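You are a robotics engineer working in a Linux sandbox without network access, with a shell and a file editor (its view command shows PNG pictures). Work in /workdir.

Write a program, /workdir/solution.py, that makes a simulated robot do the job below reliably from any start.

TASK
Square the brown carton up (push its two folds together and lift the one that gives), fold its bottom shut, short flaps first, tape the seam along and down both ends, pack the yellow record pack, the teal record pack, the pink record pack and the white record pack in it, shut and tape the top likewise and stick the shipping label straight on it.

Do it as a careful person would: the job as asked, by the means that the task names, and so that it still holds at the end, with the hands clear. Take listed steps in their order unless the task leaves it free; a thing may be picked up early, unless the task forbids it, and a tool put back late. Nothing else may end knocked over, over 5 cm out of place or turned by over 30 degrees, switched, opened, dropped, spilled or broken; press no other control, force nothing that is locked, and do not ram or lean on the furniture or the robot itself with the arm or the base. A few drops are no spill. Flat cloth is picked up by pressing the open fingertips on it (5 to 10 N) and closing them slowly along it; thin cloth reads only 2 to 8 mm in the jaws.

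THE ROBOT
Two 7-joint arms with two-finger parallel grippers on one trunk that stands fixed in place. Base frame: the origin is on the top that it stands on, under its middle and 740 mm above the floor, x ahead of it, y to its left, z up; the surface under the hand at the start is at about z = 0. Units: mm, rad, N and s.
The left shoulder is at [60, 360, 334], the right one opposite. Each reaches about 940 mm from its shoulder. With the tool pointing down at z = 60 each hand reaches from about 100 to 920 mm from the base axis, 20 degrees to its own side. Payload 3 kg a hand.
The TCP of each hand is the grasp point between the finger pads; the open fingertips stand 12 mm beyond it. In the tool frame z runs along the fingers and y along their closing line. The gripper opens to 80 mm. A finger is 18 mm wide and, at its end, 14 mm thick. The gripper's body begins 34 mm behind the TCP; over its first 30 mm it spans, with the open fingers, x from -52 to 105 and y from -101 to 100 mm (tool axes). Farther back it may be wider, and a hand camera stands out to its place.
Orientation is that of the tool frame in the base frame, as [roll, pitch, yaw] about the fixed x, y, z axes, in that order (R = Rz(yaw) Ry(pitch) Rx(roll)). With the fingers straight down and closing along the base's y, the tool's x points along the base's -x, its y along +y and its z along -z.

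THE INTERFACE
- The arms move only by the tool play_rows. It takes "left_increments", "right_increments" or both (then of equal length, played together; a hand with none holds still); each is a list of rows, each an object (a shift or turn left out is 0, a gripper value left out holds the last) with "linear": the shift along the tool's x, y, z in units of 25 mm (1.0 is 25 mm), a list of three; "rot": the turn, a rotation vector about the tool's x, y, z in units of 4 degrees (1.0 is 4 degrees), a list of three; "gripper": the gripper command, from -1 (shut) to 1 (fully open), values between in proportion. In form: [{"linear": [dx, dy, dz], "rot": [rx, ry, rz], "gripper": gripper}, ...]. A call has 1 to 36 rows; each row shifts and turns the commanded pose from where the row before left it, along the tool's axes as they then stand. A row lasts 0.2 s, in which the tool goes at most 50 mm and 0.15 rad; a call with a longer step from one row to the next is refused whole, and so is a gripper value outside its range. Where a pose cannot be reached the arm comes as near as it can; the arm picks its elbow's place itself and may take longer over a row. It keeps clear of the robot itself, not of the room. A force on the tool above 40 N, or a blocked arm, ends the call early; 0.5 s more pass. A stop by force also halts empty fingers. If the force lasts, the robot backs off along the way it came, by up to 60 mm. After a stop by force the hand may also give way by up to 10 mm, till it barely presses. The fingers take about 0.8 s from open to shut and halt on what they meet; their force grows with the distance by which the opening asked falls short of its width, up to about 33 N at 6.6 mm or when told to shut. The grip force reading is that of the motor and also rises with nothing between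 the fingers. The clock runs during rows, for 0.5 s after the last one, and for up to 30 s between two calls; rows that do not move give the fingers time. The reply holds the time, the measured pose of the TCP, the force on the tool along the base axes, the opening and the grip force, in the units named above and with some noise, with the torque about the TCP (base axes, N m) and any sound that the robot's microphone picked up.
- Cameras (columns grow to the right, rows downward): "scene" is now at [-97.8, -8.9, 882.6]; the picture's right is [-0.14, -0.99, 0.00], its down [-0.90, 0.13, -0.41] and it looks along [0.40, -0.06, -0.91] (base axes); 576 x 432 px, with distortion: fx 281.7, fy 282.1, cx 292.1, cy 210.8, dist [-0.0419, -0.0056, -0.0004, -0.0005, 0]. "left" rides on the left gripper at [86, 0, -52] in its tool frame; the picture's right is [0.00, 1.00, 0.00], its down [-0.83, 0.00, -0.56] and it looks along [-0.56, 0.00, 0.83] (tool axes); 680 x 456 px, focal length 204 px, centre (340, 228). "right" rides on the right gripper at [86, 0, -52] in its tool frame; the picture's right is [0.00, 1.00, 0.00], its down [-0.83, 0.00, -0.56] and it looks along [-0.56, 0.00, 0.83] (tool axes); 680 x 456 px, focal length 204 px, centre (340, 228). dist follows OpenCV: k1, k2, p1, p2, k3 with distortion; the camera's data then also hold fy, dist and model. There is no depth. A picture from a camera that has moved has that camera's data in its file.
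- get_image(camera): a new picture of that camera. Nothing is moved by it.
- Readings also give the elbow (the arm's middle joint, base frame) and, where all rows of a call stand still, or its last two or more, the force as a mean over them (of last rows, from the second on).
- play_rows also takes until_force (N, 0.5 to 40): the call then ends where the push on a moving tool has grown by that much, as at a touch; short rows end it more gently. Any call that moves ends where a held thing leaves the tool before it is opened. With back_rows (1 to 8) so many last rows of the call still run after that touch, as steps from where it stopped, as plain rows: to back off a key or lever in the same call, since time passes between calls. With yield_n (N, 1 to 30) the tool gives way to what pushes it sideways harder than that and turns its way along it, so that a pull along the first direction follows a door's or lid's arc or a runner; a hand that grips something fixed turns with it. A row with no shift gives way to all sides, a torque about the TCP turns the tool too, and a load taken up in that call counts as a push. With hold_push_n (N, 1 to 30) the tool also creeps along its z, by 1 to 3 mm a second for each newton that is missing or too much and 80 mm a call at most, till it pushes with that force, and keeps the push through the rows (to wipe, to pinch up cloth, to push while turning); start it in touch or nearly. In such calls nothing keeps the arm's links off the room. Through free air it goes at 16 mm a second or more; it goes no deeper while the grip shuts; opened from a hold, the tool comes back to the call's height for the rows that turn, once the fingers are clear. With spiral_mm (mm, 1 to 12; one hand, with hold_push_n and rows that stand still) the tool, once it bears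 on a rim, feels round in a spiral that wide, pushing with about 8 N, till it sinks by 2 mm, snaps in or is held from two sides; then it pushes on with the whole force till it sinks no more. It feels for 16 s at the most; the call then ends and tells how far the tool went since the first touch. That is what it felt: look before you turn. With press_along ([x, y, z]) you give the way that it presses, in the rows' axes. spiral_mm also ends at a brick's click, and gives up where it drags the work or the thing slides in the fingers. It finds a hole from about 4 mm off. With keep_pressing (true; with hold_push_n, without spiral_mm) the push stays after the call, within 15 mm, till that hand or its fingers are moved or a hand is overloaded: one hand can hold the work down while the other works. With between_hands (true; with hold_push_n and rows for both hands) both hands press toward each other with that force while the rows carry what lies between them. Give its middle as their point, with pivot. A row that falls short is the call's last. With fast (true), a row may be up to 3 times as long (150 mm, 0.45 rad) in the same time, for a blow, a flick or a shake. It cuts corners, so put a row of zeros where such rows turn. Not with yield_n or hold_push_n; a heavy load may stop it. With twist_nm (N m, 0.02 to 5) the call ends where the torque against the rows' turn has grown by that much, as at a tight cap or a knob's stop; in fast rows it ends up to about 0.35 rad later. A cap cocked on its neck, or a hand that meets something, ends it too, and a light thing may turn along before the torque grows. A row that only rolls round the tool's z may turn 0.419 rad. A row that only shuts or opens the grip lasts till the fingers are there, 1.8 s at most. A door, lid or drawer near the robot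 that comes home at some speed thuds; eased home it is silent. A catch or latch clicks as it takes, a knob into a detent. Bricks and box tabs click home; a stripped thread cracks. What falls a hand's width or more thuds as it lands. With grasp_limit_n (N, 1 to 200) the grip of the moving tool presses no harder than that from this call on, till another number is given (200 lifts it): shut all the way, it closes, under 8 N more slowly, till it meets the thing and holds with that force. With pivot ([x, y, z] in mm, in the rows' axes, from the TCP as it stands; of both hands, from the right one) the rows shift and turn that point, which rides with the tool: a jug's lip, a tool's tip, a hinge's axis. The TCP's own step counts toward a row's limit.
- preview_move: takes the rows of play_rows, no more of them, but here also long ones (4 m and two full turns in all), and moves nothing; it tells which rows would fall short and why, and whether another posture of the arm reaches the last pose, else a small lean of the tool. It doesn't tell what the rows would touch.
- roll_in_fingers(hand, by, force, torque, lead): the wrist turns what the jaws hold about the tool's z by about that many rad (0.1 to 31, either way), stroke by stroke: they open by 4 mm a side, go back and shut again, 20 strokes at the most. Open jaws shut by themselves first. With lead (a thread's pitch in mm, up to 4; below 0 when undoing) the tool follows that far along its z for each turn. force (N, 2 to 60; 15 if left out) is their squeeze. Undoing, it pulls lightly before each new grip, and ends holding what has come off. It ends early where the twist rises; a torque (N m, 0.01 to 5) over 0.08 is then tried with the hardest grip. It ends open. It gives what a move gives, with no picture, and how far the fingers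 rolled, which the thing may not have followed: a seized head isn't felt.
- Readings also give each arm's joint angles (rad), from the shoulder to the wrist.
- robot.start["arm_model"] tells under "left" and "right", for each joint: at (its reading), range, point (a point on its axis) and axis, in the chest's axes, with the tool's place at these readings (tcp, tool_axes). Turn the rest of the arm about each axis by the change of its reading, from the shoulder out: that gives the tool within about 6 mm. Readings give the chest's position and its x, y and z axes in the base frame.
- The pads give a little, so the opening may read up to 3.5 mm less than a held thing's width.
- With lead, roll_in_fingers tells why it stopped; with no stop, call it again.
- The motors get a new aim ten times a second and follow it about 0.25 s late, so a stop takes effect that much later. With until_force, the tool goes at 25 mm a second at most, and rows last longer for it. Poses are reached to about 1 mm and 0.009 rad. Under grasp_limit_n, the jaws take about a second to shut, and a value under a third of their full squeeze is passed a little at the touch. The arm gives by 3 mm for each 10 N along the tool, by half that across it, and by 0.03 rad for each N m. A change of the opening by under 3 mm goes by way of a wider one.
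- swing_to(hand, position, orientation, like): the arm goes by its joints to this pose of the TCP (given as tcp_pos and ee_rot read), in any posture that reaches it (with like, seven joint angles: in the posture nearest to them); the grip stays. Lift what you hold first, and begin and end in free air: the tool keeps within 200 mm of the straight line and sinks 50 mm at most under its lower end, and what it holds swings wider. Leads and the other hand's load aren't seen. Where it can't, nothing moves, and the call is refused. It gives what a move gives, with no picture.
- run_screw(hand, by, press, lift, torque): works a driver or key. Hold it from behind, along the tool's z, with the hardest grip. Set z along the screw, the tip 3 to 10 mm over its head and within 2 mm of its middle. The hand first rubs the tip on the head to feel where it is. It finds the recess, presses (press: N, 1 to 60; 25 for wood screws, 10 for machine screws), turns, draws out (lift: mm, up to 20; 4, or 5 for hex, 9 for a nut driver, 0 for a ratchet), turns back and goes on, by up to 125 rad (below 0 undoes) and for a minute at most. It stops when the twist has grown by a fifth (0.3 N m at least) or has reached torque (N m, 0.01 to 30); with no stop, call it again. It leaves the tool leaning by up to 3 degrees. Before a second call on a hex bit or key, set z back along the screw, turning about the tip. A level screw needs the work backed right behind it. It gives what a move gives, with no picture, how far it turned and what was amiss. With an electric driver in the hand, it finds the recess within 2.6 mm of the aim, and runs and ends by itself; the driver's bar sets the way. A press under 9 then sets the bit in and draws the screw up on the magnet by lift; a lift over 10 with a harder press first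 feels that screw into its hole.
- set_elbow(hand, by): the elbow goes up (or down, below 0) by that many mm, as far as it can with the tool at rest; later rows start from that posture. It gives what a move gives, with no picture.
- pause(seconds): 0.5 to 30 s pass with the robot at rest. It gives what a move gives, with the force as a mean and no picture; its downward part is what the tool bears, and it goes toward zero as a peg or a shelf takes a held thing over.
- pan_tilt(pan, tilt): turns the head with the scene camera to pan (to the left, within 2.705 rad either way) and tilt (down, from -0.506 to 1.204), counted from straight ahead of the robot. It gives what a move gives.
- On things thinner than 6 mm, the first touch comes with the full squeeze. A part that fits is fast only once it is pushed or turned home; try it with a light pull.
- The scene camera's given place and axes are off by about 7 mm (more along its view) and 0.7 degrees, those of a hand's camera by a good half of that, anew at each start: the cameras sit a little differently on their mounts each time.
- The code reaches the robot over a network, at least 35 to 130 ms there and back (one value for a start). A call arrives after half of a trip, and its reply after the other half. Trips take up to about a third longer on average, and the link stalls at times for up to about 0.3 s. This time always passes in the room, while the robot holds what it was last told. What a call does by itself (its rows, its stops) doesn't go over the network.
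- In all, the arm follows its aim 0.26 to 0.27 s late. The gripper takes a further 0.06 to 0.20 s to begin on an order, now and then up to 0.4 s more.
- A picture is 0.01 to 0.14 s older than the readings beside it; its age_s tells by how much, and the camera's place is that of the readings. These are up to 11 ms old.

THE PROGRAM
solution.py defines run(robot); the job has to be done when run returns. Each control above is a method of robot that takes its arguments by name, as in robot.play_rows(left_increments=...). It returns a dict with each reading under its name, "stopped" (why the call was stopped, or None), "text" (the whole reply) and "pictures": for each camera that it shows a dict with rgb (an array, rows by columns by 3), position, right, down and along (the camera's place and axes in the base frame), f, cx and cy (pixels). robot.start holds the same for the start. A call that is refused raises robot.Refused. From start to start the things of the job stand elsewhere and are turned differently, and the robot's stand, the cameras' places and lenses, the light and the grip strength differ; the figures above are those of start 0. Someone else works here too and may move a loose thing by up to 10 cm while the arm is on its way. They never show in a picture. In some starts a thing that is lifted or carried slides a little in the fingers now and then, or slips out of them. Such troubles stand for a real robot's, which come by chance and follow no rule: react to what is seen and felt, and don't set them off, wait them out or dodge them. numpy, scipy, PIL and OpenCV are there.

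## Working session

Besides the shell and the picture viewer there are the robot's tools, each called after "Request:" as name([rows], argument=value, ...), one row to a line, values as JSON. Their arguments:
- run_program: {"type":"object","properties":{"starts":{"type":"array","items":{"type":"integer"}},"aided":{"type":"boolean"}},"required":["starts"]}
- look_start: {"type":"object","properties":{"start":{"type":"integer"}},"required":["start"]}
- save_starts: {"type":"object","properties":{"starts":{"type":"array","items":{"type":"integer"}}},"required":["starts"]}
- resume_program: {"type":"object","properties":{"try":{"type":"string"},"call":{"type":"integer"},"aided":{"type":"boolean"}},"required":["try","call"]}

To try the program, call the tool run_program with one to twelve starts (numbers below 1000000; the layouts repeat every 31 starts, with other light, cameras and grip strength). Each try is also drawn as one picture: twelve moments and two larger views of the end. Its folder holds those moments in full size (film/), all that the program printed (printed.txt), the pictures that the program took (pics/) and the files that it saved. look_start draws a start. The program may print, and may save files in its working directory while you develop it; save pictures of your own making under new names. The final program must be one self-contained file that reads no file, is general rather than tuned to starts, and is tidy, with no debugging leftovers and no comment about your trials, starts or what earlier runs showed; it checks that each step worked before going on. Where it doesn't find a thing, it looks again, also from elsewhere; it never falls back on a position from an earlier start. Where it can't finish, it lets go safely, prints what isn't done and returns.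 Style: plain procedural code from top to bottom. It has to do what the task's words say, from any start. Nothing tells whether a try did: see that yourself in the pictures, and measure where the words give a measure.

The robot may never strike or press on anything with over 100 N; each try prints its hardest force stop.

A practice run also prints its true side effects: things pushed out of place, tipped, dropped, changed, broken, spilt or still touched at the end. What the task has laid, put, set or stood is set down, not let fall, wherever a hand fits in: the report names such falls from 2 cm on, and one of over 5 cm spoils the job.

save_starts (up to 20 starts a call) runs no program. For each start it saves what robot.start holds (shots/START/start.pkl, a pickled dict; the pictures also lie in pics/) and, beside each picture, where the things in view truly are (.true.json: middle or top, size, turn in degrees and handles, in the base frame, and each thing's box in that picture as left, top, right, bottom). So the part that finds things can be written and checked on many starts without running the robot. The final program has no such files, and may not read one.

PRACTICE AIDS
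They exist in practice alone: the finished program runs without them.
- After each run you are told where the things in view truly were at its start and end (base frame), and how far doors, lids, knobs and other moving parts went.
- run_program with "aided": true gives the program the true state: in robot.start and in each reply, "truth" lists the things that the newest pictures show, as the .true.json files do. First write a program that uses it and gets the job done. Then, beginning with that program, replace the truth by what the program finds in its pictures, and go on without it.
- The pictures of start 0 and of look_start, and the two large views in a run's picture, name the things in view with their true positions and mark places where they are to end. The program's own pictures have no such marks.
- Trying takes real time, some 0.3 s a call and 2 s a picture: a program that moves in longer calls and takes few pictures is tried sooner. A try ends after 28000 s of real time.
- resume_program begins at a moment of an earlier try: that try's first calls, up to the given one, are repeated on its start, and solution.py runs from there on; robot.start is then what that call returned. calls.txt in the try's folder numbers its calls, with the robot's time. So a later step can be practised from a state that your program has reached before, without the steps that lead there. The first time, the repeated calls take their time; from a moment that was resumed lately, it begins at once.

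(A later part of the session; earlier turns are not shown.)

```bash
cd /workdir; sed -n 1,560p src/d_job.py
```

```text
# ---------------------------------------------------------------- looking round

def from_above(y, work):
    """A picture of the table from the right hand, held so far to the left of the robot."""
    hop(R, [viewing(vec(310, y, 600 if 'rim' in STATE and y > -300 else 415), vec(270, y, 0), -X)], work=work)
    return look(R)


def search(name):
    """Looks for a thing all over the table and beside it, from one place after another."""
    last = PLACES[name][0][1] if name in PLACES else 0
    work = carton(92, 350) + [box((400, -300, 100), (600, 1600, 200))]
    for y in sorted((-850, -640, -400, -170, 60, 220), key=lambda y: abs(y - last)):
        with suppress(Trouble):
            if name != 'gun':
                return see(name, from_above(y, work) + look(SCENE), anywhere=True)
            y = np.clip(sum(red_ray(*from_above(y, work)))[1], -780, -30)
            return see_fallen_gun(from_above(y + 90, work) + from_above(y - 90, work) + look(SCENE))
    raise Unseen('the %s is nowhere to be seen' % name)


def stayed(name, *cameras):
    """Looks at a thing again, searches for it if it is gone, and tells whether it has stayed in place."""
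    try:
        return see(name, look(*cameras))
    except Unseen:
        search(name)
        return False


def survey():
    """Finds everything on the table."""
    views = look(L, R, SCENE)
    if not MOUNTS['error'].any():
        see_fingers(views[0])
        see_fingers(views[1])
    see_table(views)
    limit = STATE['table'][0] - 190  # the hands draw back from the wall before they swing
    play({hand: [moved(pose, min(limit - pose[0][0], 0) * X)] for hand, pose in AIM.items()}, stride=25)
    unknown = [box((400, -200, 100), (600, 1400, 200)), box((600, -200, 135), (300, 1400, 270))]
    travel(L, ASIDE[L], unknown)
    views += from_above(-170, unknown) + from_above(-640, unknown) + look(SCENE)
    for name in SHAPES:
        try:
            see(name, views if name == 'leaflet' else views[3:], anywhere=True)
        except Unseen:
            search(name)
    see_table(views)
    STATE['gun place'] = PLACES['gun']


def corner():
    """The leaflet's near left corner."""
    middle, axes = PLACES['leaflet']
    return middle + axes @ vec(-210, -75, 0) + max(0, 190 * axes[1, 1]) * Y


def carton(flaps, wide=190):
    """Boxes round the carton, once it is square.  Where it is upright, its flaps stand so high."""
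    if 'rim' in STATE:
        rim, u = STATE['rim']
        return [box((*rim[:2], (rim[2] + flaps) / 2), (220, wide, rim[2] + flaps), frame(Z, u))]
    if 'lying' in STATE:
        return [box(STATE['lying'][0], (230, 394, 188), frame(Z, STATE['lying'][1]))]
    return []


# ---------------------------------------------------------------- making room
# A grip is the tool's pose in the frame of the thing that it holds.

PARK_GRIP = 80 * Z, frame(-Z, X)
PACK_BALLS = np.array([(x, 0, z, 24) for x in (-74, -25, 25, 74) for z in (10, 60, 110, 154)])


def grasp(name, thinnest, thickest):
    """Shuts the right hand, and tells whether the thing is between its fingers."""
    go(R, grip=0, retries=1)
    if thinnest < width(R) < thickest:
        (origin, axes), (p, tool_axes) = PLACES[name], measured(R)
        STATE['held'] = name, ((p - origin) @ axes, axes.T @ tool_axes)
        del THINGS[name]
    return 'held' in STATE


def let_go(place, opening):
    """Opens the right hand on the thing that it has set down at this place."""
    go(R, grip=opening, rest=2)
    del LOAD[R]
    note(STATE.pop('held')[0], place)


def take_pack(name, plan, work=()):
    """Grips a pack and gives the rest of its way.  plan(centre, axes) is that way, from above the pack on."""
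    def ways():
        centre, axes = PLACES[name]
        return [plan(centre, axes), plan(centre, rot(Z, 180) @ axes)]

    for _ in range(5):
        k = hop(R, *ways(), work=work)
        if not stayed(name, R):
            continue
        go(R, moved(ways()[k][1], 40 * Z), grip=48, rest=1)
        if see(name, look(R)):
            way = ways()[k]
            go(R, moved(way[1], 32 * Z), way[1], stride=16)
            if grasp(name, 24, 37):
                LOAD[R] = PACK_BALLS
                return way[2:]
            go(R, grip=48)
        shift(R, 70 * Z)
    raise Trouble('the %s pack cannot be gripped' % name)


def stand_pack(name, centre, grip):
    """Sets the pack, which hangs a little above that place, down on the table."""
    axes = frame(Z, AIM[R][1][:, 0])
    go(R, holding(centre + 12 * Z, axes, see_held(name, grip)), stride=10)
    if not feel({R: -30 * Z}, 4):
        raise Trouble('the %s pack does not meet the table' % name)
    let_go((centre, axes), 44)
    shift(R, 70 * Z)
    see(name, look(R))


def free_spot(name):
    """A place on the right of the table where a pack can stand out of the way."""
    shaft = np.array([(u, 0, up) for u in range(-80, 81, 20) for up in range(30, 280, 30)])
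    grid = np.array([(x, y, 0) for x in range(-130, -600, -4) for y in range(30, 400, 5)])
    spots = STATE['table'] + grid
    taken = dict(THINGS, handy=moved_box(BOUNDS['gun'], handy_place()),
                 hand=moved_box(box((-110, -17, 0), (240, 220, 30)), handy_place()))
    del taken[name]
    for yaw in (90, 0, 60, 120, 30, 150):
        axes = rot(Z, yaw)
        free = (grid[:, 1] >= 30 + 50 * sin(yaw)) & (length((spots - SHOULDER[R])[:, :2]) > 360)
        for thing, block in taken.items():
            gaps = gap(spots[free, None] + shaft @ axes.T, 16, block).min(1)
            free[free] = gaps > (27 if thing in (*PACKS, 'leaflet') else 15)
        if free.any():
            return spots[free][np.argmax(spots[free] @ vec(1, -1.5, 0))] + 92 * Z, yaw
    raise Trouble('there is no free place for the %s pack' % name)


def park(name):
    """Stands a pack aside, because the carton needs its place."""
    passing = vec(400, -120, 400), frame(-Z, rot(Z, -120) @ X)

    def plan(centre, axes):
        axes = frame(Z, axes[:, 0] * np.sign(axes[:, 0] @ (SHOULDER[R] - centre)))
        return [holding(centre + by, axes, PARK_GRIP)
                for by in (110 * Z, 0, 20 * Z, vec(max(290 - centre[0], 0), 0, 220))] + [passing]

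    def cost(way):
        return strain(R, trace(R, joints(R), [AIM[R]] + way))[0]

    spot, yaw = free_spot(name)
    go(R, *take_pack(name, plan))
    spin = (yaw - azimuth(passing[1][:, 0])) % 180
    halfway = vec(min(430, corner()[0]), -480, 425)
    ways = [[(p, rot(Z, share * angle) @ passing[1])
             for p, share in ((halfway, 0.5), (spot + 330 * Z, 1), (spot + 110 * Z, 1))]
            for angle in (spin - 180, spin)]
    if min(map(cost, ways)) > 0.2:
        command('set_elbow', hand=R, by=400)
    go(R, *min(ways, key=cost))
    stand_pack(name, spot, PARK_GRIP)


# ---------------------------------------------------------------- squaring the carton up

def left_fold():
    """The middle of the flat carton's left fold, and the direction from there to its right fold."""
    middle, axes = PLACES['carton']
    return middle - 195 * axes[:, 0], axes[:, 0]


def squaring_place():
    """Where the flat carton's left fold is to lie, left of the leaflet, and the direction to its right fold."""
    return vec(min(385, STATE['table'][0] - 232), corner()[1] + 470, 0), -Y


def dragging(fold, u):
    """The way of the left hand that drags the flat carton round the leaflet to the squaring place."""
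    goal, u2 = squaring_place()
    ahead = np.cross(Z, u2)
    spin = wrapped(azimuth(u2) - azimuth(u))
    middle, end = fold + 195 * u, goal + 195 * u2
    half = 197 * (cos(spin) + abs(sin(spin)))
    first, second = middle, end
    if (middle - end) @ u2 > 45:
        first, second = (p + ahead * min(0, (corner() - p) @ ahead - reach - 10)
                         for p, reach in ((middle - (half - 150) * u2, half), (end, 200)))
    way = []
    for p, angle in ((middle, 0), (first, 0), ((2 * first + second) / 3, spin / 2), ((first + 2 * second) / 3, spin),
                     (second, spin), (end, spin)):
        along = rot(Z, angle) @ u
        p = p - 110 * along + 80 * np.cross(Z, along)
        axes = rot(along, -np.clip((450 - p[0]) / 3.5, 0, 40)) @ frame(-Z, np.cross(along, Z))
        axes = rot(np.cross(along, Z), 2) @ axes
        way.append((p + 12 * Z - axes @ vec(-9, 0, 12), axes))
    return [moved(way[0], 80 * Z)] + way


def drag():
    """Drags the flat carton to where both hands can get at its folds."""
    goal, u2 = squaring_place()
    for _ in range(5):
        stayed('carton', SCENE)
        fold, u = left_fold()
        if np.abs(fold + 195 * u - goal - 195 * u2).max() < 22 and u @ u2 > cos(8):
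            return
        hop(L, dragging(fold, u))
        if not see('carton', look(L, SCENE)):
            continue
        way = dragging(*left_fold())
        go(L, moved(way[1], 8 * Z), grip=80)
        if not feel({L: -13 * Z}, 3):
            raise Trouble('the flat carton is not under the hand')
        for pose in way[1:]:
            slide(L, pose, 11, 25)
        shift(L, 100 * Z)
        note('carton', (goal + 195 * u2, frame(Z, u2)))
        travel(L, ASIDE[L])
    raise Trouble('the flat carton does not follow the hand')


def at_folds(crease, u, angle, push, rise=0, tilt=None):
    """Hand poses with a fingertip's edge in each fold of the carton, opened by angle about its lower crease."""
    tilt = np.interp(angle, (12, 40, 134), (0, 18, 62)) if tilt is None else tilt
    poses = {}
    for hand, side, wall, slope, spare in ((L, -u, 210, tilt, 8), (R, u, 180, angle - tilt, 12)):
        axes = leaning(side, min(angle - slope + spare * max(0, 1 - angle / 90), 45, 24 + 1.6 * slope), side)
        tip = crease + wall * (cos(slope) * side + sin(slope) * Z) - push * side + rise * Z
        poses[hand] = tip - axes @ vec(-9, 0, 11.8), axes
    return poses


def square():
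    """Pushes the folds together, lifts the right one, and bends the carton past square since it springs back."""
    def bending(squeeze):
        return ([(angle, np.interp(angle, (10, 35, 90, 134), (squeeze, 2.5, 1.5, -2)))
                 for angle in (2, 4, 7, 10, 13, 17, 22, 28, 35, 45, 55, 65, 78, 90, 102, 114, 125, 134)]
                + [(angle, 0, 0, tilt) for angle, tilt in ((118, 52), (104, 40), (94, 28), (90, 17), (86, 7))])

    def ways(stages):
        return both([{hand: moved(pose, bias[hand]) for hand, pose in at_folds(crease, u, *stage).items()}
                     for stage in stages])

    bias = {L: 0 * Z, R: 0 * Z}
    drag()
    steady = False
    for _ in range(4):
        fold, u = left_fold()
        crease = fold + 210 * u + 20 * np.cross(Z, u) + 4 * Z
        if steady:
            break
        near_flaps = box(fold + 170 * u + 150 * np.cross(u, Z) + 160 * Z, (340, 100, 340), rot(Z, azimuth(u)))
        hop_both(ways([(2, -12, 60), (2, -12)] + bending(7)), [near_flaps])
        steady = see('carton', look(L, R, SCENE))
    play(ways([(2, -12, 12)]), {L: 0, R: 0})
    settle(L, R)
    play(ways([(2, -9)]), stride=1.5, rest=2)
    bias = {hand: (AIM[hand][0] - measured(hand)[0]) * Z for hand in (L, R)}
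    if not feel({L: 20 * u, R: -20 * u}, 5):
        raise Trouble('the hands do not meet the folds')
    for hand, pose in at_folds(crease, u, 2, 0).items():
        bias[hand] += u * ((AIM[hand][0] - pose[0]) @ u)
    play(ways([(2, -2), (2, 7)]), stride=2, rest=2)
    stages = bending(7 + np.clip((25 - (force(R) - force(L)) @ u / 2) / 2.8, -2, 4))
    play(ways(stages[:7]), stride=4, turn=0.05)
    play(ways(stages[7:18]), stride=10, turn=0.05, rest=18)
    play(ways(stages[18:]), stride=10, turn=0.05)
    play({L: [moved(AIM[L], -12 * u - 8 * Z)], R: [moved(AIM[R], 15 * u + 5 * Z)]}, stride=3)
    play({L: [moved(AIM[L], -70 * u + 60 * Z)], R: [moved(AIM[R], 60 * u + 20 * Z)]}, {L: 80, R: 80})
    STATE['lying'] = fold + 114 * u + 94 * Z, u
    see_lying(look(L, R, SCENE))


# ---------------------------------------------------------------- carrying the carton between both hands

def at_walls(centre, u, roll, lean, half):
    """Hand poses with the open fingertips on the two end walls, the cameras rolled about u from straight up."""
    facing = u if abs(roll) < 90 else -Y  # with one finger above the other, the hands need not face the walls squarely
    x = rot(facing, roll) @ Z
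    return {hand: touching(centre + half * side * u, side * u, frame(-side * facing * cos(lean) - x * sin(lean), x))
            for hand, side in SIGN.items()}


def turning_place(height, reach):
    """Where the hands hold the carton at this height, beside the leaning leaflet, while it reaches so far ahead."""
    ahead = min(375, corner()[0] - 112 + 0.55 * height, STATE['table'][0] - 18 - reach)
    return vec(ahead, corner()[1] + 138, height)


def working_place():
    return vec(min(310, corner()[0] - 118), 50, 0), -Y


def carry(plan, see_it):
    """Takes the carton by its end walls and sets it down elsewhere.

    plan() gives the stages (centre, direction, roll, lean) of its way.
    """
    def ways(stages, half):
        return [at_walls(*stage, half) for stage in stages]

    for _ in range(3):
        stages = plan()
        hop_both(both(ways([(stages[0][0] + 25 * Z, *stages[0][1:])], 150) + ways(stages[:1], 128)
                      + ways(stages, 109) + ways(stages[-1:], 150)), carton(2))
        if see_it(look(L, R, SCENE)):
            break
    stages = plan()
    play(both(ways(stages[:1], 128)), {L: 80, R: 80}, stride=20, rest=1)
    for half in (106, 104, 102):
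        play(both(ways(stages[:1], half)), stride=3, rest=2)
        if (force(R) - force(L)) @ stages[0][1] / 2 > 5:
            break
    else:
        raise Trouble('the carton is not between the hands')
    play(both(ways(stages[1:-1], half)), stride=25, turn=0.08, rest=2, retries=1)
    if (force(R) - force(L)) @ stages[-1][1] / 2 < 2:
        raise Trouble('the carton has left the hands')
    play(both(ways(stages[-1:], half)), stride=3, rest=1, retries=1)
    play(both(ways(stages[-1:], 150)), stride=8)


def stand_up():
    """Stands the squared carton on its top flaps at the working place."""
    goal, end = working_place()
    end = rot(Z, 4) @ end

    def plan():
        centre, u = STATE['lying']
        stages = [(centre, u, 40, 0), (centre + 12 * Z, u, 40, 0)]
        for a in range(0, 91, 15):
            spot = turning_place(max(197 * sin(a) + 94 * cos(a) + 12, 125), 197 * cos(a) + 94 * sin(a))
            stages.append((spot, -Y, 40 - a, 0))
        stages += [(p, end, -50, 24) for p in (vec(goal[0], spot[1], 209), goal + 209 * Z, goal + 196 * Z)]
        return stages

    carry(plan, see_lying)
    STATE.update(rim=(goal + 297 * Z, end), flaps=(0, 0, 0))


def turn_over():
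    """Stands the carton on its taped bottom."""
    spot = turning_place(220, 200)
    goal, end = working_place()

    def plan():
        rim, u = STATE['rim']
        stages = [(rim - 123 * Z, u, 90, -15), (rim - 108 * Z, u, 90, -15), (vec(rim[0], spot[1], 220), -Y, 90, -15)]
        stages += [(spot, -Y, roll, 0) for roll in range(90, -91, -30)]
        stages += [(p, end, -90, 15) for p in (vec(goal[0], spot[1], 160), goal + 137 * Z, goal + 124 * Z)]
        return stages

    carry(plan, see_upright)
    STATE.update(rim=(goal + 208 * Z, end), flaps=(0, 0, 0))


# ---------------------------------------------------------------- folding flaps
# rim is the middle between the long flaps' hinges and u runs along them, to the right.
# A flap's angle is 0 where it stands upright and 90 where it is shut.
# STATE['flaps'] holds the angles of the short flaps, the near one and the far one.

def on_flap(hinge, out, angle, radius, off):
    """A point over a flap's outer face, and the face's normal."""
    normal = out * cos(angle) + Z * sin(angle)
    return hinge + radius * (Z * cos(angle) - out * sin(angle)) + (2 + off) * normal, normal


def at_short_flaps(rim, u, angle, off=0, radius=59):
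    far = np.cross(Z, u)
    return {hand: touching(*on_flap(rim + 107 * out - 12 * far - 4 * Z, out, angle, radius - angle / 12, off),
                           rot(Z, 33 * SIGN[hand]) @ leaning(out, 43, -far)) for hand, out in ((L, -u), (R, u))}


def on_short_flaps(rim, u, up):
    far = np.cross(Z, u)
    return touching(rim - 68 * far + (up - 2) * Z, Z, leaning(far, 17, -far), 80)


def from_the_right(u, ahead, lean, roll):
    return rot(Z, ahead) @ leaning(u, lean, u) @ rot(Z, roll)


def at_far_flap(rim, u, angle, off=0, up=0):
    far, splayed = np.cross(Z, u), max(-angle / 70, 0)
    spot = on_flap(rim + 91.5 * far + 81 * u + up * Z, far, angle, 77 - abs(angle) / 7 - 14 * splayed, off)
    return touching(*spot, from_the_right(u, 25 - 25 * splayed, 60 - 5 * splayed, -15 * splayed))


def behind_wall(rim, u, off=0, up=0):
    far = np.cross(Z, u)
    return touching(rim + (93.5 + off) * far + 82 * u + (up - 20) * Z, far, from_the_right(u, 22, 54, -6))


def at_near_flap(rim, u, angle, off=0, up=0):
    near = np.cross(u, Z)
    axes = leaning(near, max(angle, 0) / 6, near)
    hinge = rim + 91.5 * near + (-20 if top_up(rim) else 48) * u
    if angle >= 0:
        point = on_flap(hinge, near, angle, 72, off)[0]
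    else:
        point = on_flap(hinge, near, angle, 92, 0)[0] - 20 * Z + off * near
    return point + up * Z - axes @ vec(-9, 0, 12), axes


def astride(rim, u, angle, off=0, up=0):
    """The left hand's fingers on either side of the seam, one of them on the near flap at this angle."""
    near = np.cross(u, Z)
    out = rot(Z, 45) @ near
    axes = leaning(out, 25, out)
    point = on_flap(rim + 91.5 * near - 38 * u, near, angle, 60, off)[0]
    return point + up * Z - axes @ vec(np.interp(angle, (50, 70), (-9, 9)), 40, 12), axes


def beside_seam(rim, u, up):
    near = np.cross(u, Z)
    return touching(rim + 80 * near + (2 + up) * Z, Z, leaning(near, 16, near))


def on_carton(alongs, beyonds, ups):
    """A grid of points, counted from the middle of the rim."""
    rim, u = STATE['rim']
    return rim + np.stack(np.meshgrid(alongs, beyonds, ups), -1).reshape(-1, 3) @ frame(Z, u).T


def top_up(rim):
    return bool(rim[2] < 250)


def shutting(rim, u):
    """The moves that shut the four upper flaps, creasing each of them, and leave the left hand on them."""
    first, last = (-70, 94) if top_up(rim) else (0, 98)
    fold = sorted({*range(first, 81, 10), 84, 86, 88, 90, *(range(12, 30, 1) if top_up(rim) else ())})
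    return dict(
        ready=both([at_short_flaps(rim, u, 0, 60), at_short_flaps(rim, u, 0, 8)]),
        fold_short=both([at_short_flaps(rim, u, a) for a in (*range(0, 81, 10), *range(86, last + 1, 2))]),
        leave=both([at_short_flaps(rim, u, a) for a in (85, 70, 55)] + [at_short_flaps(rim, u, 20, 45, 92)]),
        over={L: [on_short_flaps(rim - 100 * u, u, 125), on_short_flaps(rim, u, 125), on_short_flaps(rim, u, 60)],
              R: [at_far_flap(rim + 70 * u, u, 0, -30, 50), at_far_flap(rim + 60 * u, u, first, 20),
                  at_far_flap(rim, u, first, 20)]},
        hold={L: [on_short_flaps(rim, u, up) for up in (4, 2, 0, -2)]},
        fold_far={R: [at_far_flap(rim, u, a) for a in fold + [92]]},
        spring={R: [at_far_flap(rim, u, a) for a in (70, 50, 30, 20)]},
        out={L: [on_short_flaps(rim, u, 125), at_near_flap(rim, u, first, 15, 40 - first)],
             R: [behind_wall(rim, u, 15, 60), behind_wall(rim, u, 15)]},
        brace={L: [at_near_flap(rim, u, first, 12)], R: [behind_wall(rim, u)]},
        fold_near={L: [at_near_flap(rim, u, a) for a in fold[:-1] + [89]]},
        rise={L: [at_near_flap(rim, u, a) for a in (70, 50, 30)] + [at_near_flap(rim, u, 20, 0, 40)],
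              R: [behind_wall(rim, u)] * 3 + [behind_wall(rim, u, 15)]},
        change={L: [astride(rim, u, 20, 10, 50)], R: [behind_wall(rim, u, 15, 60)]},
        again={R: [at_far_flap(rim + 8 * u, u, a) for a in (15, 30, 50, 70, 82, 85, 88, 90, 92)]},
        press={L: [astride(rim, u, a) for a in (15, 30, 50, 70, 82, 85, 88, 90)] + [astride(rim, u, 90, -2)]},
        away={R: [at_far_flap(rim + 8 * u, u, 90, 4), at_far_flap(rim + 40 * u, u, 90, 20),
                  at_far_flap(rim + 80 * u + 30 * np.cross(Z, u), u, 90, 70)]})


def flaps_after():
    """The angles at which the flaps stand after each of the moves that bend them."""
    wide, creased = (-69, 25) if top_up(STATE['rim'][0]) else (0, 47)
    return dict(fold_short=(51, wide, wide), fold_far=(86, wide, creased), fold_near=(87, creased, creased),
                again=(90, creased, 90), press=(90, 90, 90))


def shut():
    """Folds the upper flaps shut, the short ones first.  The left hand stays on them."""
    names = list(shutting(*STATE['rim']))
    if STATE['flaps'][1] > 0:
        names = names[names.index('change'):]
    elif STATE['flaps'][2] > 0:
        names = names[names.index('out'):]
    for _ in range(3):
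        rim, u = STATE['rim']
        later = {L: [astride(rim, u, 90, 12), beside_seam(rim, u, 12), beside_seam(rim, u, 0)]}
        splayed = carton(38, 358) if top_up(rim) else []
        hop_both(script([*map(shutting(rim, u).get, names), later]), carton(92) + splayed)
        if see_upright(look(L, R, SCENE)):
            break
    grips = {'over': {L: 80}, names[0]: {L: 80, R: 0}, 'ready': {L: 0, R: 0}}
    for name in names:
        if name in ('over', 'brace', 'again', 'press'):
            see_upright(look(L, R, SCENE))
        play(shutting(*STATE['rim'])[name], grips.get(name), retries=2, rest=12 if name.startswith('fold') else 2,
             stride=25 if name in ('ready', 'leave', 'over', 'out', 'rise', 'change', 'away') else 8)
        STATE['flaps'] = max(STATE['flaps'], flaps_after().get(name, ()))
    if abs(bear_down(L, 9)[2]) > 6:
        raise Trouble('the flaps do not lie flat')


def in_long_flaps(rim, u, angle, off=0, up=0):
    """Hand poses with the shut fingertips on the inside of the long flaps, these being bent outward by angle."""
    return {hand: touching(*on_flap(rim + 91.5 * out - 20 * u + up * Z, -out, angle, 74 - angle / 10, off),
                           leaning(out, max(6 - angle / 10, -3), out))
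            for hand, out in ((L, np.cross(u, Z)), (R, np.cross(Z, u)))}


def splay():
    """Bends the long top flaps outward, so that a hand can set the packs right down in the carton."""
    def ways(stages):
        return both([in_long_flaps(*STATE['rim'], *stage) for stage in stages])

    outward = [(angle,) for angle in (*range(0, 121, 10), 124, 127, 130)]
    for _ in range(3):
        hop_both(ways([(0, 10, 60), (0, 10)] + outward), carton(92))
        if see_upright(look(L, R, SCENE)):
            break
    play(ways([(0, 10, 60)]), {L: 0, R: 0}, rest=4)
    play(ways([(0, 10)]), stride=10)
    play(ways(outward), stride=7, rest=8, retries=1)
    STATE['flaps'] = 0, -69, -69
    play(ways([(angle,) for angle in range(120, 69, -10)]), stride=8)
    play({hand: [moved(AIM[hand], 90 * Z)] for hand in (L, R)})
    travel(L, ASIDE[L], carton(92, 350))


# ---------------------------------------------------------------- packing

PACK_GRIP = vec(-6, 0, 85), rot(Y, -5) @ frame(-Z, X)
SLOTS = ((71, 8), (36, 6.5), (-71, -8), (-17.5, 0))  # how far beyond the middle each pack stands, and its lean


def into_slot(slot, lean, grip=PACK_GRIP):
    """The way down into the carton; the pack leans so that a finger fits between it and the wall."""
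    rim, u = STATE['rim']
    axes = rot(u, lean) @ frame(Z, u)
    centre = vec(*rim[:2], 8 + 16 * abs(sin(lean))) - 4 * u + 92 * axes[:, 2]
    return [holding(centre + (slot - inward * np.sign(lean)) * np.cross(Z, u) + up * Z, axes, grip)
            for up, inward in ((315, 12), (30, 12), (13, 0))]


def stow(name, slot, lean):
    """Stands a pack in the carton."""
    def plan(centre, axes):
        spin = wrapped(azimuth(STATE['rim'][1]) - azimuth(axes[:, 0]) - 75) + 75
        stages = [(centre + up * Z, 0) for up in (100, 0, 245)]
        stages += [(vec(min(430, corner()[0]), -450, 357), spin / 3), (vec(380, -200, 407), spin * 2 / 3)]
        return [holding(p, rot(Z, angle) @ axes, PACK_GRIP) for p, angle in stages] + into_slot(slot, lean)

    go(R, *take_pack(name, plan, carton(92, 350))[:3])
    see_upright(look(SCENE))
    go(R, into_slot(slot, lean)[0])
    go(R, *into_slot(slot, lean, see_held(name, PACK_GRIP)), stride=18)
    if not feel({R: -32 * Z}, 4):
        raise Trouble('the %s pack does not meet the bottom of the carton' % name)
    let_go(PLACES[name], 39)
    del THINGS[name], PLACES[name]
    shift(R, 22 * (Z - AIM[R][1][:, 2]), stride=8, retries=1)
    shift(R, 110 * Z)


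def check_pack(name, slot):
    views = look(R, SCENE)
    see_upright(views)
    top = on_carton(range(-80, 81, 10), slot + np.arange(-30, 31, 5), [-18])
    if max(share_of(name, [view], top) for view in views) < 0.15:
        raise Unseen('the %s pack does not show in the carton' % name)
```

```bash
cd /workdir; sed -n 560,1122p src/d_job.py
```

```text
# ---------------------------------------------------------------- taping
# The gun's x runs along its handle toward the roller, and its z along the roll's axis.

def on_handle(up, pitch, spin=0, side=0, back=0):
    """A grip on the gun's handle from that side of it, with the fingers pitched toward the roller."""
    axes = rot(X, side) @ rot(Y, -pitch) @ frame(-Z, X) @ rot(Z, spin)
    return HANDLE + (46 - back) * X + up * rot(X, side) @ Z, axes


def grips_from(sides, *styles):
    """Grips from these sides of the handle, in these styles (pitch, spin), that keep clear of the rest of the gun."""
    centres, radii = BODY[AT_PALM:AT_WRIST, 1:4], BODY[AT_PALM:AT_WRIST, 4]
    grips = [on_handle(2 + max(pitch - 15, 0) / 3, pitch, spin, side, back)
             for pitch, spin in styles for side in sides for back in ((24,) if side else (0, 24))]
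    return [(p, axes) for p, axes in grips if apart(p + centres @ axes.T, radii, GUN_BALLS[:, :3], GUN_BALLS[:, 3]) > 2]


GUN_GRIP = on_handle(7, 33)
CARRYING_GRIPS = [on_handle(2, 10), GUN_GRIP, on_handle(2, -15, 180)]
GUN_WEIGHT = 4.3
PASSING = vec(340, -190, 380)  # where the handle is when the hands pass the gun to each other
GUN_BALLS = np.array([(138, -48, 15, 20), (138, -48, -15, 20), (105, -30, 0, 32), (-90, -17, 0, 20), (-140, -17, 0, 20)]
                     + [(36 + 26 * cos(a), 9 + 26 * sin(a), 0, 33) for a in range(0, 360, 60)])


def hold_gun(grip):
    """Notes the grip on the gun.  In a weak grip the gun droops till its tail meets the palm."""
    STATE['held'] = 'gun', grip
    droop = np.clip(33 - np.degrees(np.arcsin(grip[1][0, 2])), 0, 25) * np.sign(grip[1][0, 0])
    LOAD[R] = np.vstack([np.column_stack([(GUN_BALLS[:, :3] - grip[0]) @ grip[1] @ rot(Y, angle), GUN_BALLS[:, 3]])
                         for angle in {0, round(droop)}])


def room_for(body, way):
    """How near the balls, which ride along the way, come to anything on the table but the gun."""
    centres = np.array([p + body[:, -4:-1] @ axes.T for p, axes in in_step({R: way})[R]])
    blocks = [block for name, block in THINGS.items() if name != 'gun'] + carton(92) + FIXED[:3] + [FOOT[R]]
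    return min(gap(centres, body[:, -1], block).min() for block in blocks)


def at_gun(place, grip, *ups):
    """The hand's poses so far over the gun; they lean and keep away from the arm's base where that is close."""
    p, axes = holding(*place, grip)
    close = np.clip(235 - length((p - SHOULDER[R])[:2]), 0, 38) / 40
    away = axes[:, 1] * np.sign(axes[:, 1] @ (p - SHOULDER[R]))
    outward = rot(np.cross(Z, away), 22 * close)
    return [(p + outward @ (up * Z + 0.6 * close * max(up - 30, 0) * away), outward @ axes) for up in ups]


def take_gun(grips, up=100, onward=lambda grip: []):
    """Lifts the tape gun with the one of the grips that suits the onward way best, and tells whether any did."""
    def way(grip, *ups):
        return at_gun(PLACES['gun'], grip, *ups)

    def opening(grip):
        return 46 + 14 * abs(grip[1][2, 1])

    def clear(grip):
        return way(grip, 0)[0][1][2, 2] < -0.6 and room_for(opened(opening(grip))[:AT_FOREARM], way(grip, 0, 70)) > 0

    for _ in range(5):
        work = carton(60) + [THINGS['gun']]
        options = [(cost, {R: q}, grip) for grip in filter(clear, grips) for top in (70, 55)
                   for cost, q in ranked(R, way(grip, top, 30, 0, 30, up) + onward(grip), work) if cost < 1.2]
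        if not options:
            return False
        grip = take_best(options, carton(60))
        go(R, grip=opening(grip))
        if not stayed('gun', R):
            continue
        go(R, *way(grip, 35))
        settle(R)
        go(R, *way(grip, 0), stride=12, retries=1)
        if grasp('gun', 15, opening(grip) - 14):
            off = (STATE['held'][1][0] - grip[0]) @ grip[1]
            hold_gun((grip[0] + grip[1] @ (off * (X + Z)), grip[1]))
            go(R, *way(grip, 30, up), stride=25)
            return True
        go(R, *way(grip, 70), grip=46)
        search('gun')
    raise Trouble('the tape gun cannot be gripped')


def drag_gun(goal):
    """Drags the tape gun by its roll toward the goal, to where it lies flat with room for the hand round its handle."""
    def on_roll(by, turn, up, spin, lean):
        return touching(roll + by + (top + up) * Z, Z, rot(Z, spin + turn) @ frame(-Z, X) @ rot(Y, lean))

    def dragged(by, turn):
        return roll + by - rot(Z, turn) @ axes @ ROLL, rot(Z, turn) @ axes

    def drawback(move):
        p, turned = dragged(*move)
        pose = holding(p * (X + Y) + 29 * Z, frame(Z, turned[:, 0]), on_handle(2, 10, back=12))
        reach = length((vec(pose[0], roll + move[0]) - SHOULDER[R])[:, :2]).min()
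        tight = max(30 - room_for(opened(46)[:AT_FOREARM], [pose]), 300 - reach, 0)
        face_down = 2 * (top > 45) * move[0] @ axes[:, 2]  # a gun on its edge tips the way that it is dragged
        return 8 * tight + face_down + length(p - goal[0]) + 150 * length(turned[:, 0] - goal[1][:, 0])

    now = origin, axes = PLACES['gun']
    roll, top = origin + axes @ ROLL, 1 / max(abs(axes[2, 2]) / 24.5, length(axes[2, :2]) / 53.7)
    work, least = carton(92) + [THINGS['gun']], min(room_for(GUN_BALLS, [now]) - 3, 5)
    moves = [(vec(x, y, 0), turn) for x in range(-120, 121, 40) for y in range(-120, 121, 40)
             for turn in range(-60, 61, 20) if x or y]
    free = [move for move in sorted(moves, key=drawback) if room_for(GUN_BALLS, [now, dragged(*move)]) > least]
    for by, turn in free[:50:7]:
        ways = [[on_roll(share * by, share * turn, up, spin, lean) for share, up in ((0, 60), (0, 0), (1, 0), (1, 60))]
                for spin in range(0, 360, 30) for lean in (-25, 0, 25)]
        options = [(cost, {R: q}, way) for way in ways if room_for(opened(60)[:AT_FOREARM], way) > 0
                   for cost, q in ranked(R, way, work) if cost < 1]
        if options:
            break
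    else:
        raise Trouble('the tape gun is hemmed in')
    way = take_best(options, work)
    go(R, moved(way[1], 30 * Z), grip=60 if top < 26 else 0, rest=3)
    if not feel({R: -45 * Z}, 3):
        raise Trouble('the tape gun is not under the hand')
    del THINGS['gun']
    PLACES['gun'] = dragged(by, turn)
    for pose in way[1:3]:
        slide(R, pose, 12, 12)
    go(R, way[3])
    search('gun')


def hanging(grip):
    """The pose, nose down, in which the hands pass the gun to each other while the right one has this grip."""
    axes = frame(-Z, rot(Z, -80) @ X) @ frame(X, -grip[1][:, 2]).T
    return PASSING - axes @ HANDLE, axes


def out_of_plumb(grip):
    """The angle by which the hanging gun has turned in the fingers, as told by the torque of its weight."""
    lever = hanging(grip)[1] @ (vec(22, 2, 1) - grip[0]) / 1000
    torque = vec(*STATE['readings']['right_wrist_torque']) - np.cross(lever, -GUN_WEIGHT * Z)
    return np.degrees(torque @ AIM[R][1][:, 1] / GUN_WEIGHT / -lever[2])


def change_grip(new):
    """The left hand takes the gun by its tail and turns it, so that the right hand can grip it anew."""
    def way(grip, *backs):
        p, axes = holding(*hanging(grip), grip)
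        return [(p - back * axes[:, 2], axes) for back in backs]

    def on_tail(up, spin=0):
        return PASSING + (50 + up) * Z, frame(-Z, rot(Z, 100 + spin) @ X)

    old = STATE['held'][1]
    spin = (azimuth(hanging(new)[1][:, 2]) - azimuth(hanging(old)[1][:, 2]) + 225) % 360 - 225
    turning = [on_tail(0, share * spin) for share in (0, 0.5, 1)]
    hop_both({L: [on_tail(80)] + turning, R: way(old, 0, 0, 110, 110)}, carton(92))
    for gain in (1, 0.5, 0.3):
        old = old[0], old[1] @ rot(Y, gain * out_of_plumb(old))
        play({L: [on_tail(60)], R: way(old, 0)}, {L: 60}, rest=2)
    settle(L, R)
    go(L, turning[0], stride=10)
    go(L, grip=0)
    if width(L) < 15:
        raise Trouble('the left hand does not get hold of the tape gun')
    try:
        let_go(hanging(new), 60)
        go(R, *way(old, 110), stride=20)
        go(L, *turning)
        hop(R, way(new, 110, 0), work=carton(92) + [THINGS['gun']])
        go(R, *way(new, 40), stride=20, rest=2)
        settle(R)
        go(R, *way(new, 0), stride=10)
        if not grasp('gun', 15, 38):
            go(R, grip=60)
            go(R, *way(new, 110), stride=20)
            raise Trouble('the right hand does not get hold of the tape gun')
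        hold_gun(new)
    finally:
        THINGS.pop('gun', None)
        if R not in LOAD:
            feel({L: -160 * Z}, 3, 5)
        go(L, grip=55, rest=2)
    shift(L, 80 * Z)
    travel(L, ASIDE[L], carton(92) + [moved_box(BOUNDS['gun'], hanging(new))])


def fetch_gun(place):
    """Picks the tape gun up, however it lies, with a grip in which it can be laid down at this place.

    Tells whether it has also been carried there, as it is where the straight way is free.
    """
    def way(grip):
        return at_gun(place, grip, up, 30, 0, 30, 70)

    for _ in range(5):
        for up, nose in ((30, 10), (140, 80)):
            free = room_for(GUN_BALLS, [moved(PLACES['gun'], nose * Z), moved(place, nose * Z)]) > 10
            if free and PLACES['gun'][1][2, 2] > 0.9 and take_gun(CARRYING_GRIPS, up, way):
                go(R, way(STATE['held'][1])[0], stride=25, turn=0.1)
                return True
        grips = grips_from([0], (5, 0), (-15, 180), (30, 0), (5, 180))
        grips = [grip for grip in grips if ranked(R, way(grip))[0][0] < 1]
        if take_gun(grips):
            return False
        if grips and PLACES['gun'][1][2, 2] < 0.85 and take_gun(grips_from((0, 90, 180, -90), (5, 0), (30, 0))):
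            change_grip(grips[0])
            return False
        drag_gun(place)
    raise Trouble('the hand does not get at the tape gun')


def lay_gun(place):
    """Lays the tape gun down at this place, unless it lies there already."""
    if R not in LOAD and steps(place, PLACES['gun'], 15, 0.15) == 1:
        return
    if R in LOAD or not fetch_gun(place):
        hop(R, at_gun(place, STATE['held'][1], 100, 30, 0, 30, 70), work=carton(92))
    grip = STATE['held'][1]
    go(R, *at_gun(place, see_held('gun', grip), 25), stride=15)
    if not feel({R: -35 * Z}, 2.5, 1):
        raise Trouble('the tape gun does not meet the table')
    let_go(place, 50)
    go(R, *at_gun(place, grip, 30, 70), stride=20)
    see('gun', look(R))


def handy_place():
    """A place beside the label feeder where the arm easily gets at the gun with the grip for taping."""
    places = [(vec(STATE['table'][0] - 487, y, 29), rot(Z, 22)) for y in range(-655, -760, -20)]
    return max(places, key=lambda place: gap(place[0] + GUN_BALLS[:, :3] @ place[1].T, GUN_BALLS[:, 3],
                                             THINGS['feeder']).min().clip(max=20))


def put_gun_handy():
    lay_gun(handy_place())


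def put_gun_back():
    lay_gun(STATE['gun place'])


def put_gun_aside():
    """Lays the gun in the table's corner, because the hand needs its place to get at the label."""
    lay_gun((STATE['table'] + vec(-180, 75, 29), np.eye(3)))


def on_seam(grip, along, up, lean, beyond=0, roll=0):
    """The hand's pose with the roller's axis at this place over the seam, the gun leaning ahead by lean."""
    rim, u = STATE['rim']
    far = np.cross(Z, u)
    axes = rot(u, roll) @ frame(far, -Z * cos(lean) - u * sin(lean))
    return holding(rim + along * u + beyond * far + (up + 2) * Z - axes @ ROLLER, axes, grip)


def roll_on(grip, stages, into, newtons, give, depth=0):
    """Rolls the gun through the stages while it presses into the carton with about that force.

    The roller gives by so many mm a newton.  Tells how much deeper than the stages it had to be aimed at last.
    """
    for stage in stages:
        push = 0
        while push < 0.52 * newtons:
            if depth > 25 * give:
                raise Trouble('the roller does not bear on the carton')
            go(R, moved(on_seam(grip, *stage), depth * into), stride=4, turn=0.07, rest=2, retries=1)
            push = -(force(R) + GUN_WEIGHT * Z) @ into
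            depth += give * np.clip(newtons - push, -3, 4)
    return depth


def tape():
    """Rolls tape up the left end, along the seam and down the right end, while the left hand holds the flaps."""
    def way(*stages):
        return [on_seam(grip, *stage) for stage in stages]

    see_upright(look(L, R, SCENE))
    (rim, u), grip = STATE['rim'], GUN_GRIP
    if not take_gun([grip]):
        raise Trouble('the tape gun does not lie handy')
    lead = way((230, 53, 10, 135, 21), (-60, 53, 10, 135, 21), (-122, 38, 7, 40), (-142, 5, 5), (-140, -60, 2))
    begun = lead + way((-118, -60, 2), (-118, 12, 2), (-96, 12, 2))
    starts, options = postures(R, lead[0]), []
    for steep in (74, 68, 62, 56):  # the farther the gun leans on the right end, the less it pries the fingers apart
        traced = trace(R, starts, begun + way((70, 12, 51), (124, 8, 54), (120, -10, steep), (120, -62, steep),
                                              (118, -52, 40), (170, 0, 45)))
        costs = strain(R, traced, alone=True) + strain(R, trace(R, starts, begun)) + (74 - steep) / 60
        options += [(cost, {R: q}, steep) for cost, q in zip(costs, starts)]
    steep = take_best(options, carton(2))
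    go(R, *lead[1:], stride=30, rest=2)
    grip = see_held(*STATE['held'])
    HEARD.clear()
    go(R, *way((-128, -60, 2)), stride=8)
    roll_on(grip, [(-113, up, 2) for up in range(-60, 0, 14)], u, 6, 1)
    go(R, *way((-114, 4, 2), (-112, 15, 2), (-96, 15, 2)), stride=4, retries=1)
    roll_on(grip, [(-96, 10, 2)], -Z, 7, 0.3)
    if 'rip' not in HEARD:
        raise Trouble('the tape does not come off the roll')
    go(L, astride(rim, u, 90, 12), beside_seam(rim, u, 12), stride=10)
    go(L, beside_seam(rim, u, -3), stride=2, rest=2, retries=1)
    bear_down(L, 14)
    roll_on(grip, [(along, 10, min(29 + along / 3, 51)) for along in range(-76, 105, 20)], -Z, 7, 0.3)
    go(R, *way((113, 10, 52), (124, 8, 54), (128, 0, 56), (127, -10, steep)), stride=4, retries=1)
    depth = roll_on(grip, [(123, up, steep) for up in range(-10, -63, -13)], -u, 6, 0.45)
    HEARD.clear()
    for lean in (56, 50, *range(46, 35, -2)):  # tipping the gun back brings its blade onto the tape
        depth = roll_on(grip, [(124, -52, lean)], -u, 2.5, 0.8, depth)
        if 'snap' in HEARD:
            break
    else:
        raise Trouble('the tape is not cut')
    go(R, *way((135, -50, 45), (170, 0, 45)), stride=15)
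    go(L, beside_seam(rim, u, 20), beside_seam(rim - 60 * u, u, 70))
    travel(L, ASIDE[L], carton(2))


def shows_tape(view, along, up):
    """Tells whether the carton is redder at this place on the seam's line than beside it, as it is under tape."""
    middle, sides = (np.median(shown(view, on_carton(along, beyonds, up), 2)[:, 1])
                     for beyonds in ((-12, -8, 8, 12), (-44, -38, 38, 44)))
    return middle - sides > 0.08


def taped():
    """Looks at the seam and at both ends, and tells whether the tape runs over them without a gap."""
    rim, u = STATE['rim']
    for hand, side in SIGN.items():
        hop(hand, *([viewing(rim + 250 * side * u + 70 * Z, rim + 108 * side * u - 20 * Z, up)] for up in (Z, -Z)),
            work=carton(2))
        go(hand, grip=80)
    left, right, scene = views = look(L, R, SCENE)
    see_upright(views)
    travel(L, ASIDE[L], carton(2))
    return (all(shows_tape(scene, along, 2) or shows_tape(left if along < 0 else right, along, 2)
                for along in range(-96, 97, 8))
            and all(shows_tape(left, -108, up) and shows_tape(right, 108, up) for up in range(-44, -7, 6)))


def seal(put_gun_down):
    if min(STATE['flaps']) < 90 or not taped():
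        put_gun_handy()
        shut()
        tape()
        put_gun_down()
        if not taped():
            raise Trouble('the tape does not cover the seam and both ends')


# ---------------------------------------------------------------- labelling
# A label's place is its middle and the direction from there to the end by which it is taken.

def at_label(middle, free, back, up, slope=38):
    """The right hand's pose at the label's corner, the fingers pointing across the label and down by slope."""
    out = np.cross(Z, free)
    return middle + 47 * free + (33 + back) * out + (up - 3) * Z, frame(-out * cos(slope) - Z * sin(slope), -free)


def on_label(middle, free, along, across, up=0, lean=21):
    """The left hand's pose with the edge of its shut fingertips at this place on the label."""
    out = np.cross(Z, free)
    side = rot(Z, -35) @ -out
    return touching(middle + along * free + across * out - 8 * side + up * Z, Z, leaning(side, lean, side))


def take_label():
    """Pinches the corner that sticks out of the feeder, and lifts the label off."""
    def way():
        middle, axes = PLACES['feeder']
        return [at_label(middle, axes[:, 0], *stage) for stage in ((50, 110), (30, 12), (0, 0), (0, 20), (0, 110))]

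    face = np.array([(x, y, 0) for x in range(-50, 11, 5) for y in range(-30, 31, 5)])
    for _ in range(4):
        hop(R, way(), work=carton(2) + [THINGS['gun']])
        if not stayed('feeder', R, SCENE):
            continue
        go(R, way()[1], grip=46, stride=30)
        if not see('feeder', look(R)):
            shift(R, 100 * Z)
            continue
        go(R, way()[1])
        settle(R)
        go(R, way()[2], stride=10, rest=1)
        go(R, way()[3], grip=0, stride=5, rest=2, retries=1)
        go(R, way()[4], stride=10, retries=1)
        middle, axes = PLACES['feeder']
        if share_of('slate', look(R), middle + face @ axes.T) > 0.5:
            LOAD[R] = np.array([(x, 0, 35, 40) for x in (20, 80)])
            return
    raise Trouble('the label does not come off the feeder')


def label_place():
    rim, u = STATE['rim']
    return rim + 47 * np.cross(Z, u) + 2 * Z, u


def laying(off=0, askew=0):
    """The right hand's ways to lay the label on the far flap and to leave it there.

    They make up for a label that would lie so far off and askew.
    """
    (middle, free), back = label_place(), rot(Z, -askew)
    stages = dict(ready=[(0, -10, 110)], lay=[(0, -34, 64), (0, -17, 48), (0, -9, 27)], loose=[(0, -8, 32)],
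                  peel=[(30, 12, 32), (50, 25, 45)], away=[(170, 40, 120)])
    return {name: [at_label(middle + along * free - back @ (off * (X + Y)), back @ free, out, up, 60)
                   for along, out, up in stages[name]] for name in stages}


def stroke(place, across, *alongs):
    """Sets the left fingertips down on the label, and draws them along it."""
    way = [on_label(*place, along, across) for along in alongs]
    go(L, moved(AIM[L], 9 * Z), moved(way[0], 9 * Z), moved(way[0], 5 * Z), stride=12, rest=1, retries=1)
    if not feel({L: -11 * Z}, 2, 0.6):
        raise Trouble('the label is not under the hand')
    for pose in way:
        slide(L, pose, 5, 7)


def lay_label():
    """Lays the label on the carton; the left hand pins it there while the right one comes off its glue."""
    def pinning():
        stages = (-78, -25, 130, 6), (-78, -35, 50, 14), (-20, -27, 25), (-20, -27), (-46, -27), (-25, -18)
        return [on_label(*label_place(), *stage) for stage in stages]

    if share_of('white', look(SCENE), on_carton(range(-50, 51, 10), range(15, 80, 10), [2])) > 0.5:
        return LOAD.clear()
    ways = laying()
    hop_both(script([{L: pinning()[:2], R: ways['ready'] * 2}, {R: ways['lay']}, {L: pinning()[2:]},
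                     {R: ways['peel'] + ways['away']}]), carton(2))
    see_upright(look(L, R, SCENE))
    ways = laying()
    play({L: pinning()[1:2], R: ways['ready']}, {L: 0}, stride=25, rest=2)
    go(R, *ways['lay'], stride=6, rest=2)
    seen, askew = see_label(look(L, R, SCENE), *label_place(), held=True)
    if abs(askew) > 3 or length(seen - label_place()[0]) > 7:
        ways = laying(seen - label_place()[0], askew)
        go(R, *ways['lay'], stride=6, rest=2)
    go(L, pinning()[2], stride=12)
    stroke(label_place(), -27, -20, -46)
    stroke(label_place(), -18, -25)
    LOAD.clear()
    go(R, *ways['loose'], grip=14, stride=6, rest=2, retries=1)
    go(R, *ways['peel'], stride=6, rest=2, retries=1)
    go(R, *ways['away'], stride=25, retries=1)
    shift(L, 90 * Z)
    travel(R, ASIDE[R], carton(2))


def label_seen():
    """Where the label lies on the carton; it has to lie straight."""
    views = look(L, SCENE)
    see_upright(views)
    middle, askew = see_label(views, *label_place(), held=False)
    if abs(askew) > 8:
        print('The label lies askew by %.0f degrees.' % askew)
    return middle, rot(Z, askew) @ label_place()[1]


def wipe_label():
    """Wipes the whole label down."""
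    hop(L, [on_label(*label_place(), *stage) for stage in ((-25, -18, 90), (-46, -27), (46, 27))], work=carton(2))
    go(L, grip=0)
    place = label_seen()
    for across in (-27, -9, 9, 27):
        stroke(place, across, 46, -46)
    go(L, moved(AIM[L], 20 * Z), on_label(*place, -25, -18, 90))
    label_seen()
    travel(L, ASIDE[L], carton(2))


# ---------------------------------------------------------------- the job

def rest_arms():
    for hand in (R, L):
        travel(hand, ASIDE[hand], carton(92, 350))


def retreat():
    """Draws the hands back, and sets down what the right one holds."""
    if 'held' in STATE and width(R) < 10:
        del STATE['held'], LOAD[R]
    for hand in (R, L):
        with suppress(Trouble):
            if hand == R and 'held' in STATE and STATE['held'][0] in PACKS:
                shift(R, max((500 if 'rim' in STATE else 390) - AIM[R][0][2], 1) * Z, stride=15, retries=1)
            elif AIM[hand][0][2] < 420:
                shift(hand, 40 * Z - 40 * AIM[hand][1][:, 2], stride=10, retries=1)
    with suppress(Trouble):
        travel(L, ASIDE[L], carton(92, 350))
    if 'held' in STATE and STATE['held'][0] == 'gun':
        put_gun_handy()
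    elif 'held' in STATE:
        name, grip = STATE['held']
        centre, axes = PLACES[name]
        way = [holding(centre + up * Z, axes, grip) for up in (245, 30)]
        hop(R, way, work=carton(92, 350))
        go(R, way[1])
        stand_pack(name, centre, PACK_GRIP if 'rim' in STATE else PARK_GRIP)
    rest_arms()


def look_again():
    """Finds anew what a mishap may have moved."""
    with suppress(Trouble):
        if 'rim' in STATE:
            sprung = [flaps for flaps in flaps_after().values() if flaps[0] < 90]
            seam = on_carton(range(-100, 101, 10), (-5, 5), 2)
            if STATE['flaps'] > sprung[-1] and share_of('orange', look(SCENE), seam) < 0.5:
                STATE['flaps'] = sprung[-1]
            see_upright(look(SCENE), [flaps for flaps in sprung if flaps > STATE['flaps']][:1])
        elif 'lying' in STATE:
            see_lying(look(SCENE))
    for name in BOUNDS:
        if name in PLACES and name not in THINGS:
            search(name)


def job():
    """(what, step, arguments) for each step, in their order."""
    todo = [('finding the things', survey, ()), ('laying the tape gun ready', put_gun_handy, ())]
    todo += [('standing the %s pack aside' % name, park, (name,)) for name in reversed(PACKS)]
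    todo += [('squaring the carton up', square, ()),
             ('standing it up', stand_up, ()),
             ('shutting and taping the bottom', seal, (put_gun_handy,)),
             ('laying the tape gun down', put_gun_handy, ()),
             ('turning the carton over', turn_over, ()),
             ('opening the top', splay, ())]
    for name, (slot, lean) in zip(PACKS, SLOTS):
        todo += [('packing the %s pack' % name, stow, (name, slot, lean)), ('checking it', check_pack, (name, slot))]
    return todo + [('shutting and taping the top', seal, (put_gun_aside,)),
                   ('laying the tape gun aside', put_gun_aside, ()),
                   ('taking the label', take_label, ()),
                   ('laying it on the carton', lay_label, ()),
                   ('wiping it down', wipe_label, ()),
                   ('putting the tape gun back', put_gun_back, ()),
                   ('drawing the hands back', rest_arms, ())]


def attempt(what, step, arguments):
    """Does a step, with a fresh look after each mishap, and tells whether it worked."""
    troubles = Trouble, STATE['robot'].Refused
    for again in range(8):
        try:
            if again:
                look_again()
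            step(*arguments)
            return True
        except troubles as trouble:
            print('Trouble in %s: %s' % (what, trouble))
        with suppress(*troubles):
            retreat()
    return False


def run(robot):
    STATE.update(robot=robot, readings=robot.start)
    AIM.update({hand: measured(hand) for hand in (L, R)})
    todo, undone = job(), []
    for k, (what, step, arguments) in enumerate(todo):
        if attempt(what, step, arguments):
            continue
        if step is not put_gun_aside or LOAD:
            undone = [what for what, _, _ in todo[k:]]
            break
    if undone:
        print('Not done:', '; '.join(undone))
```

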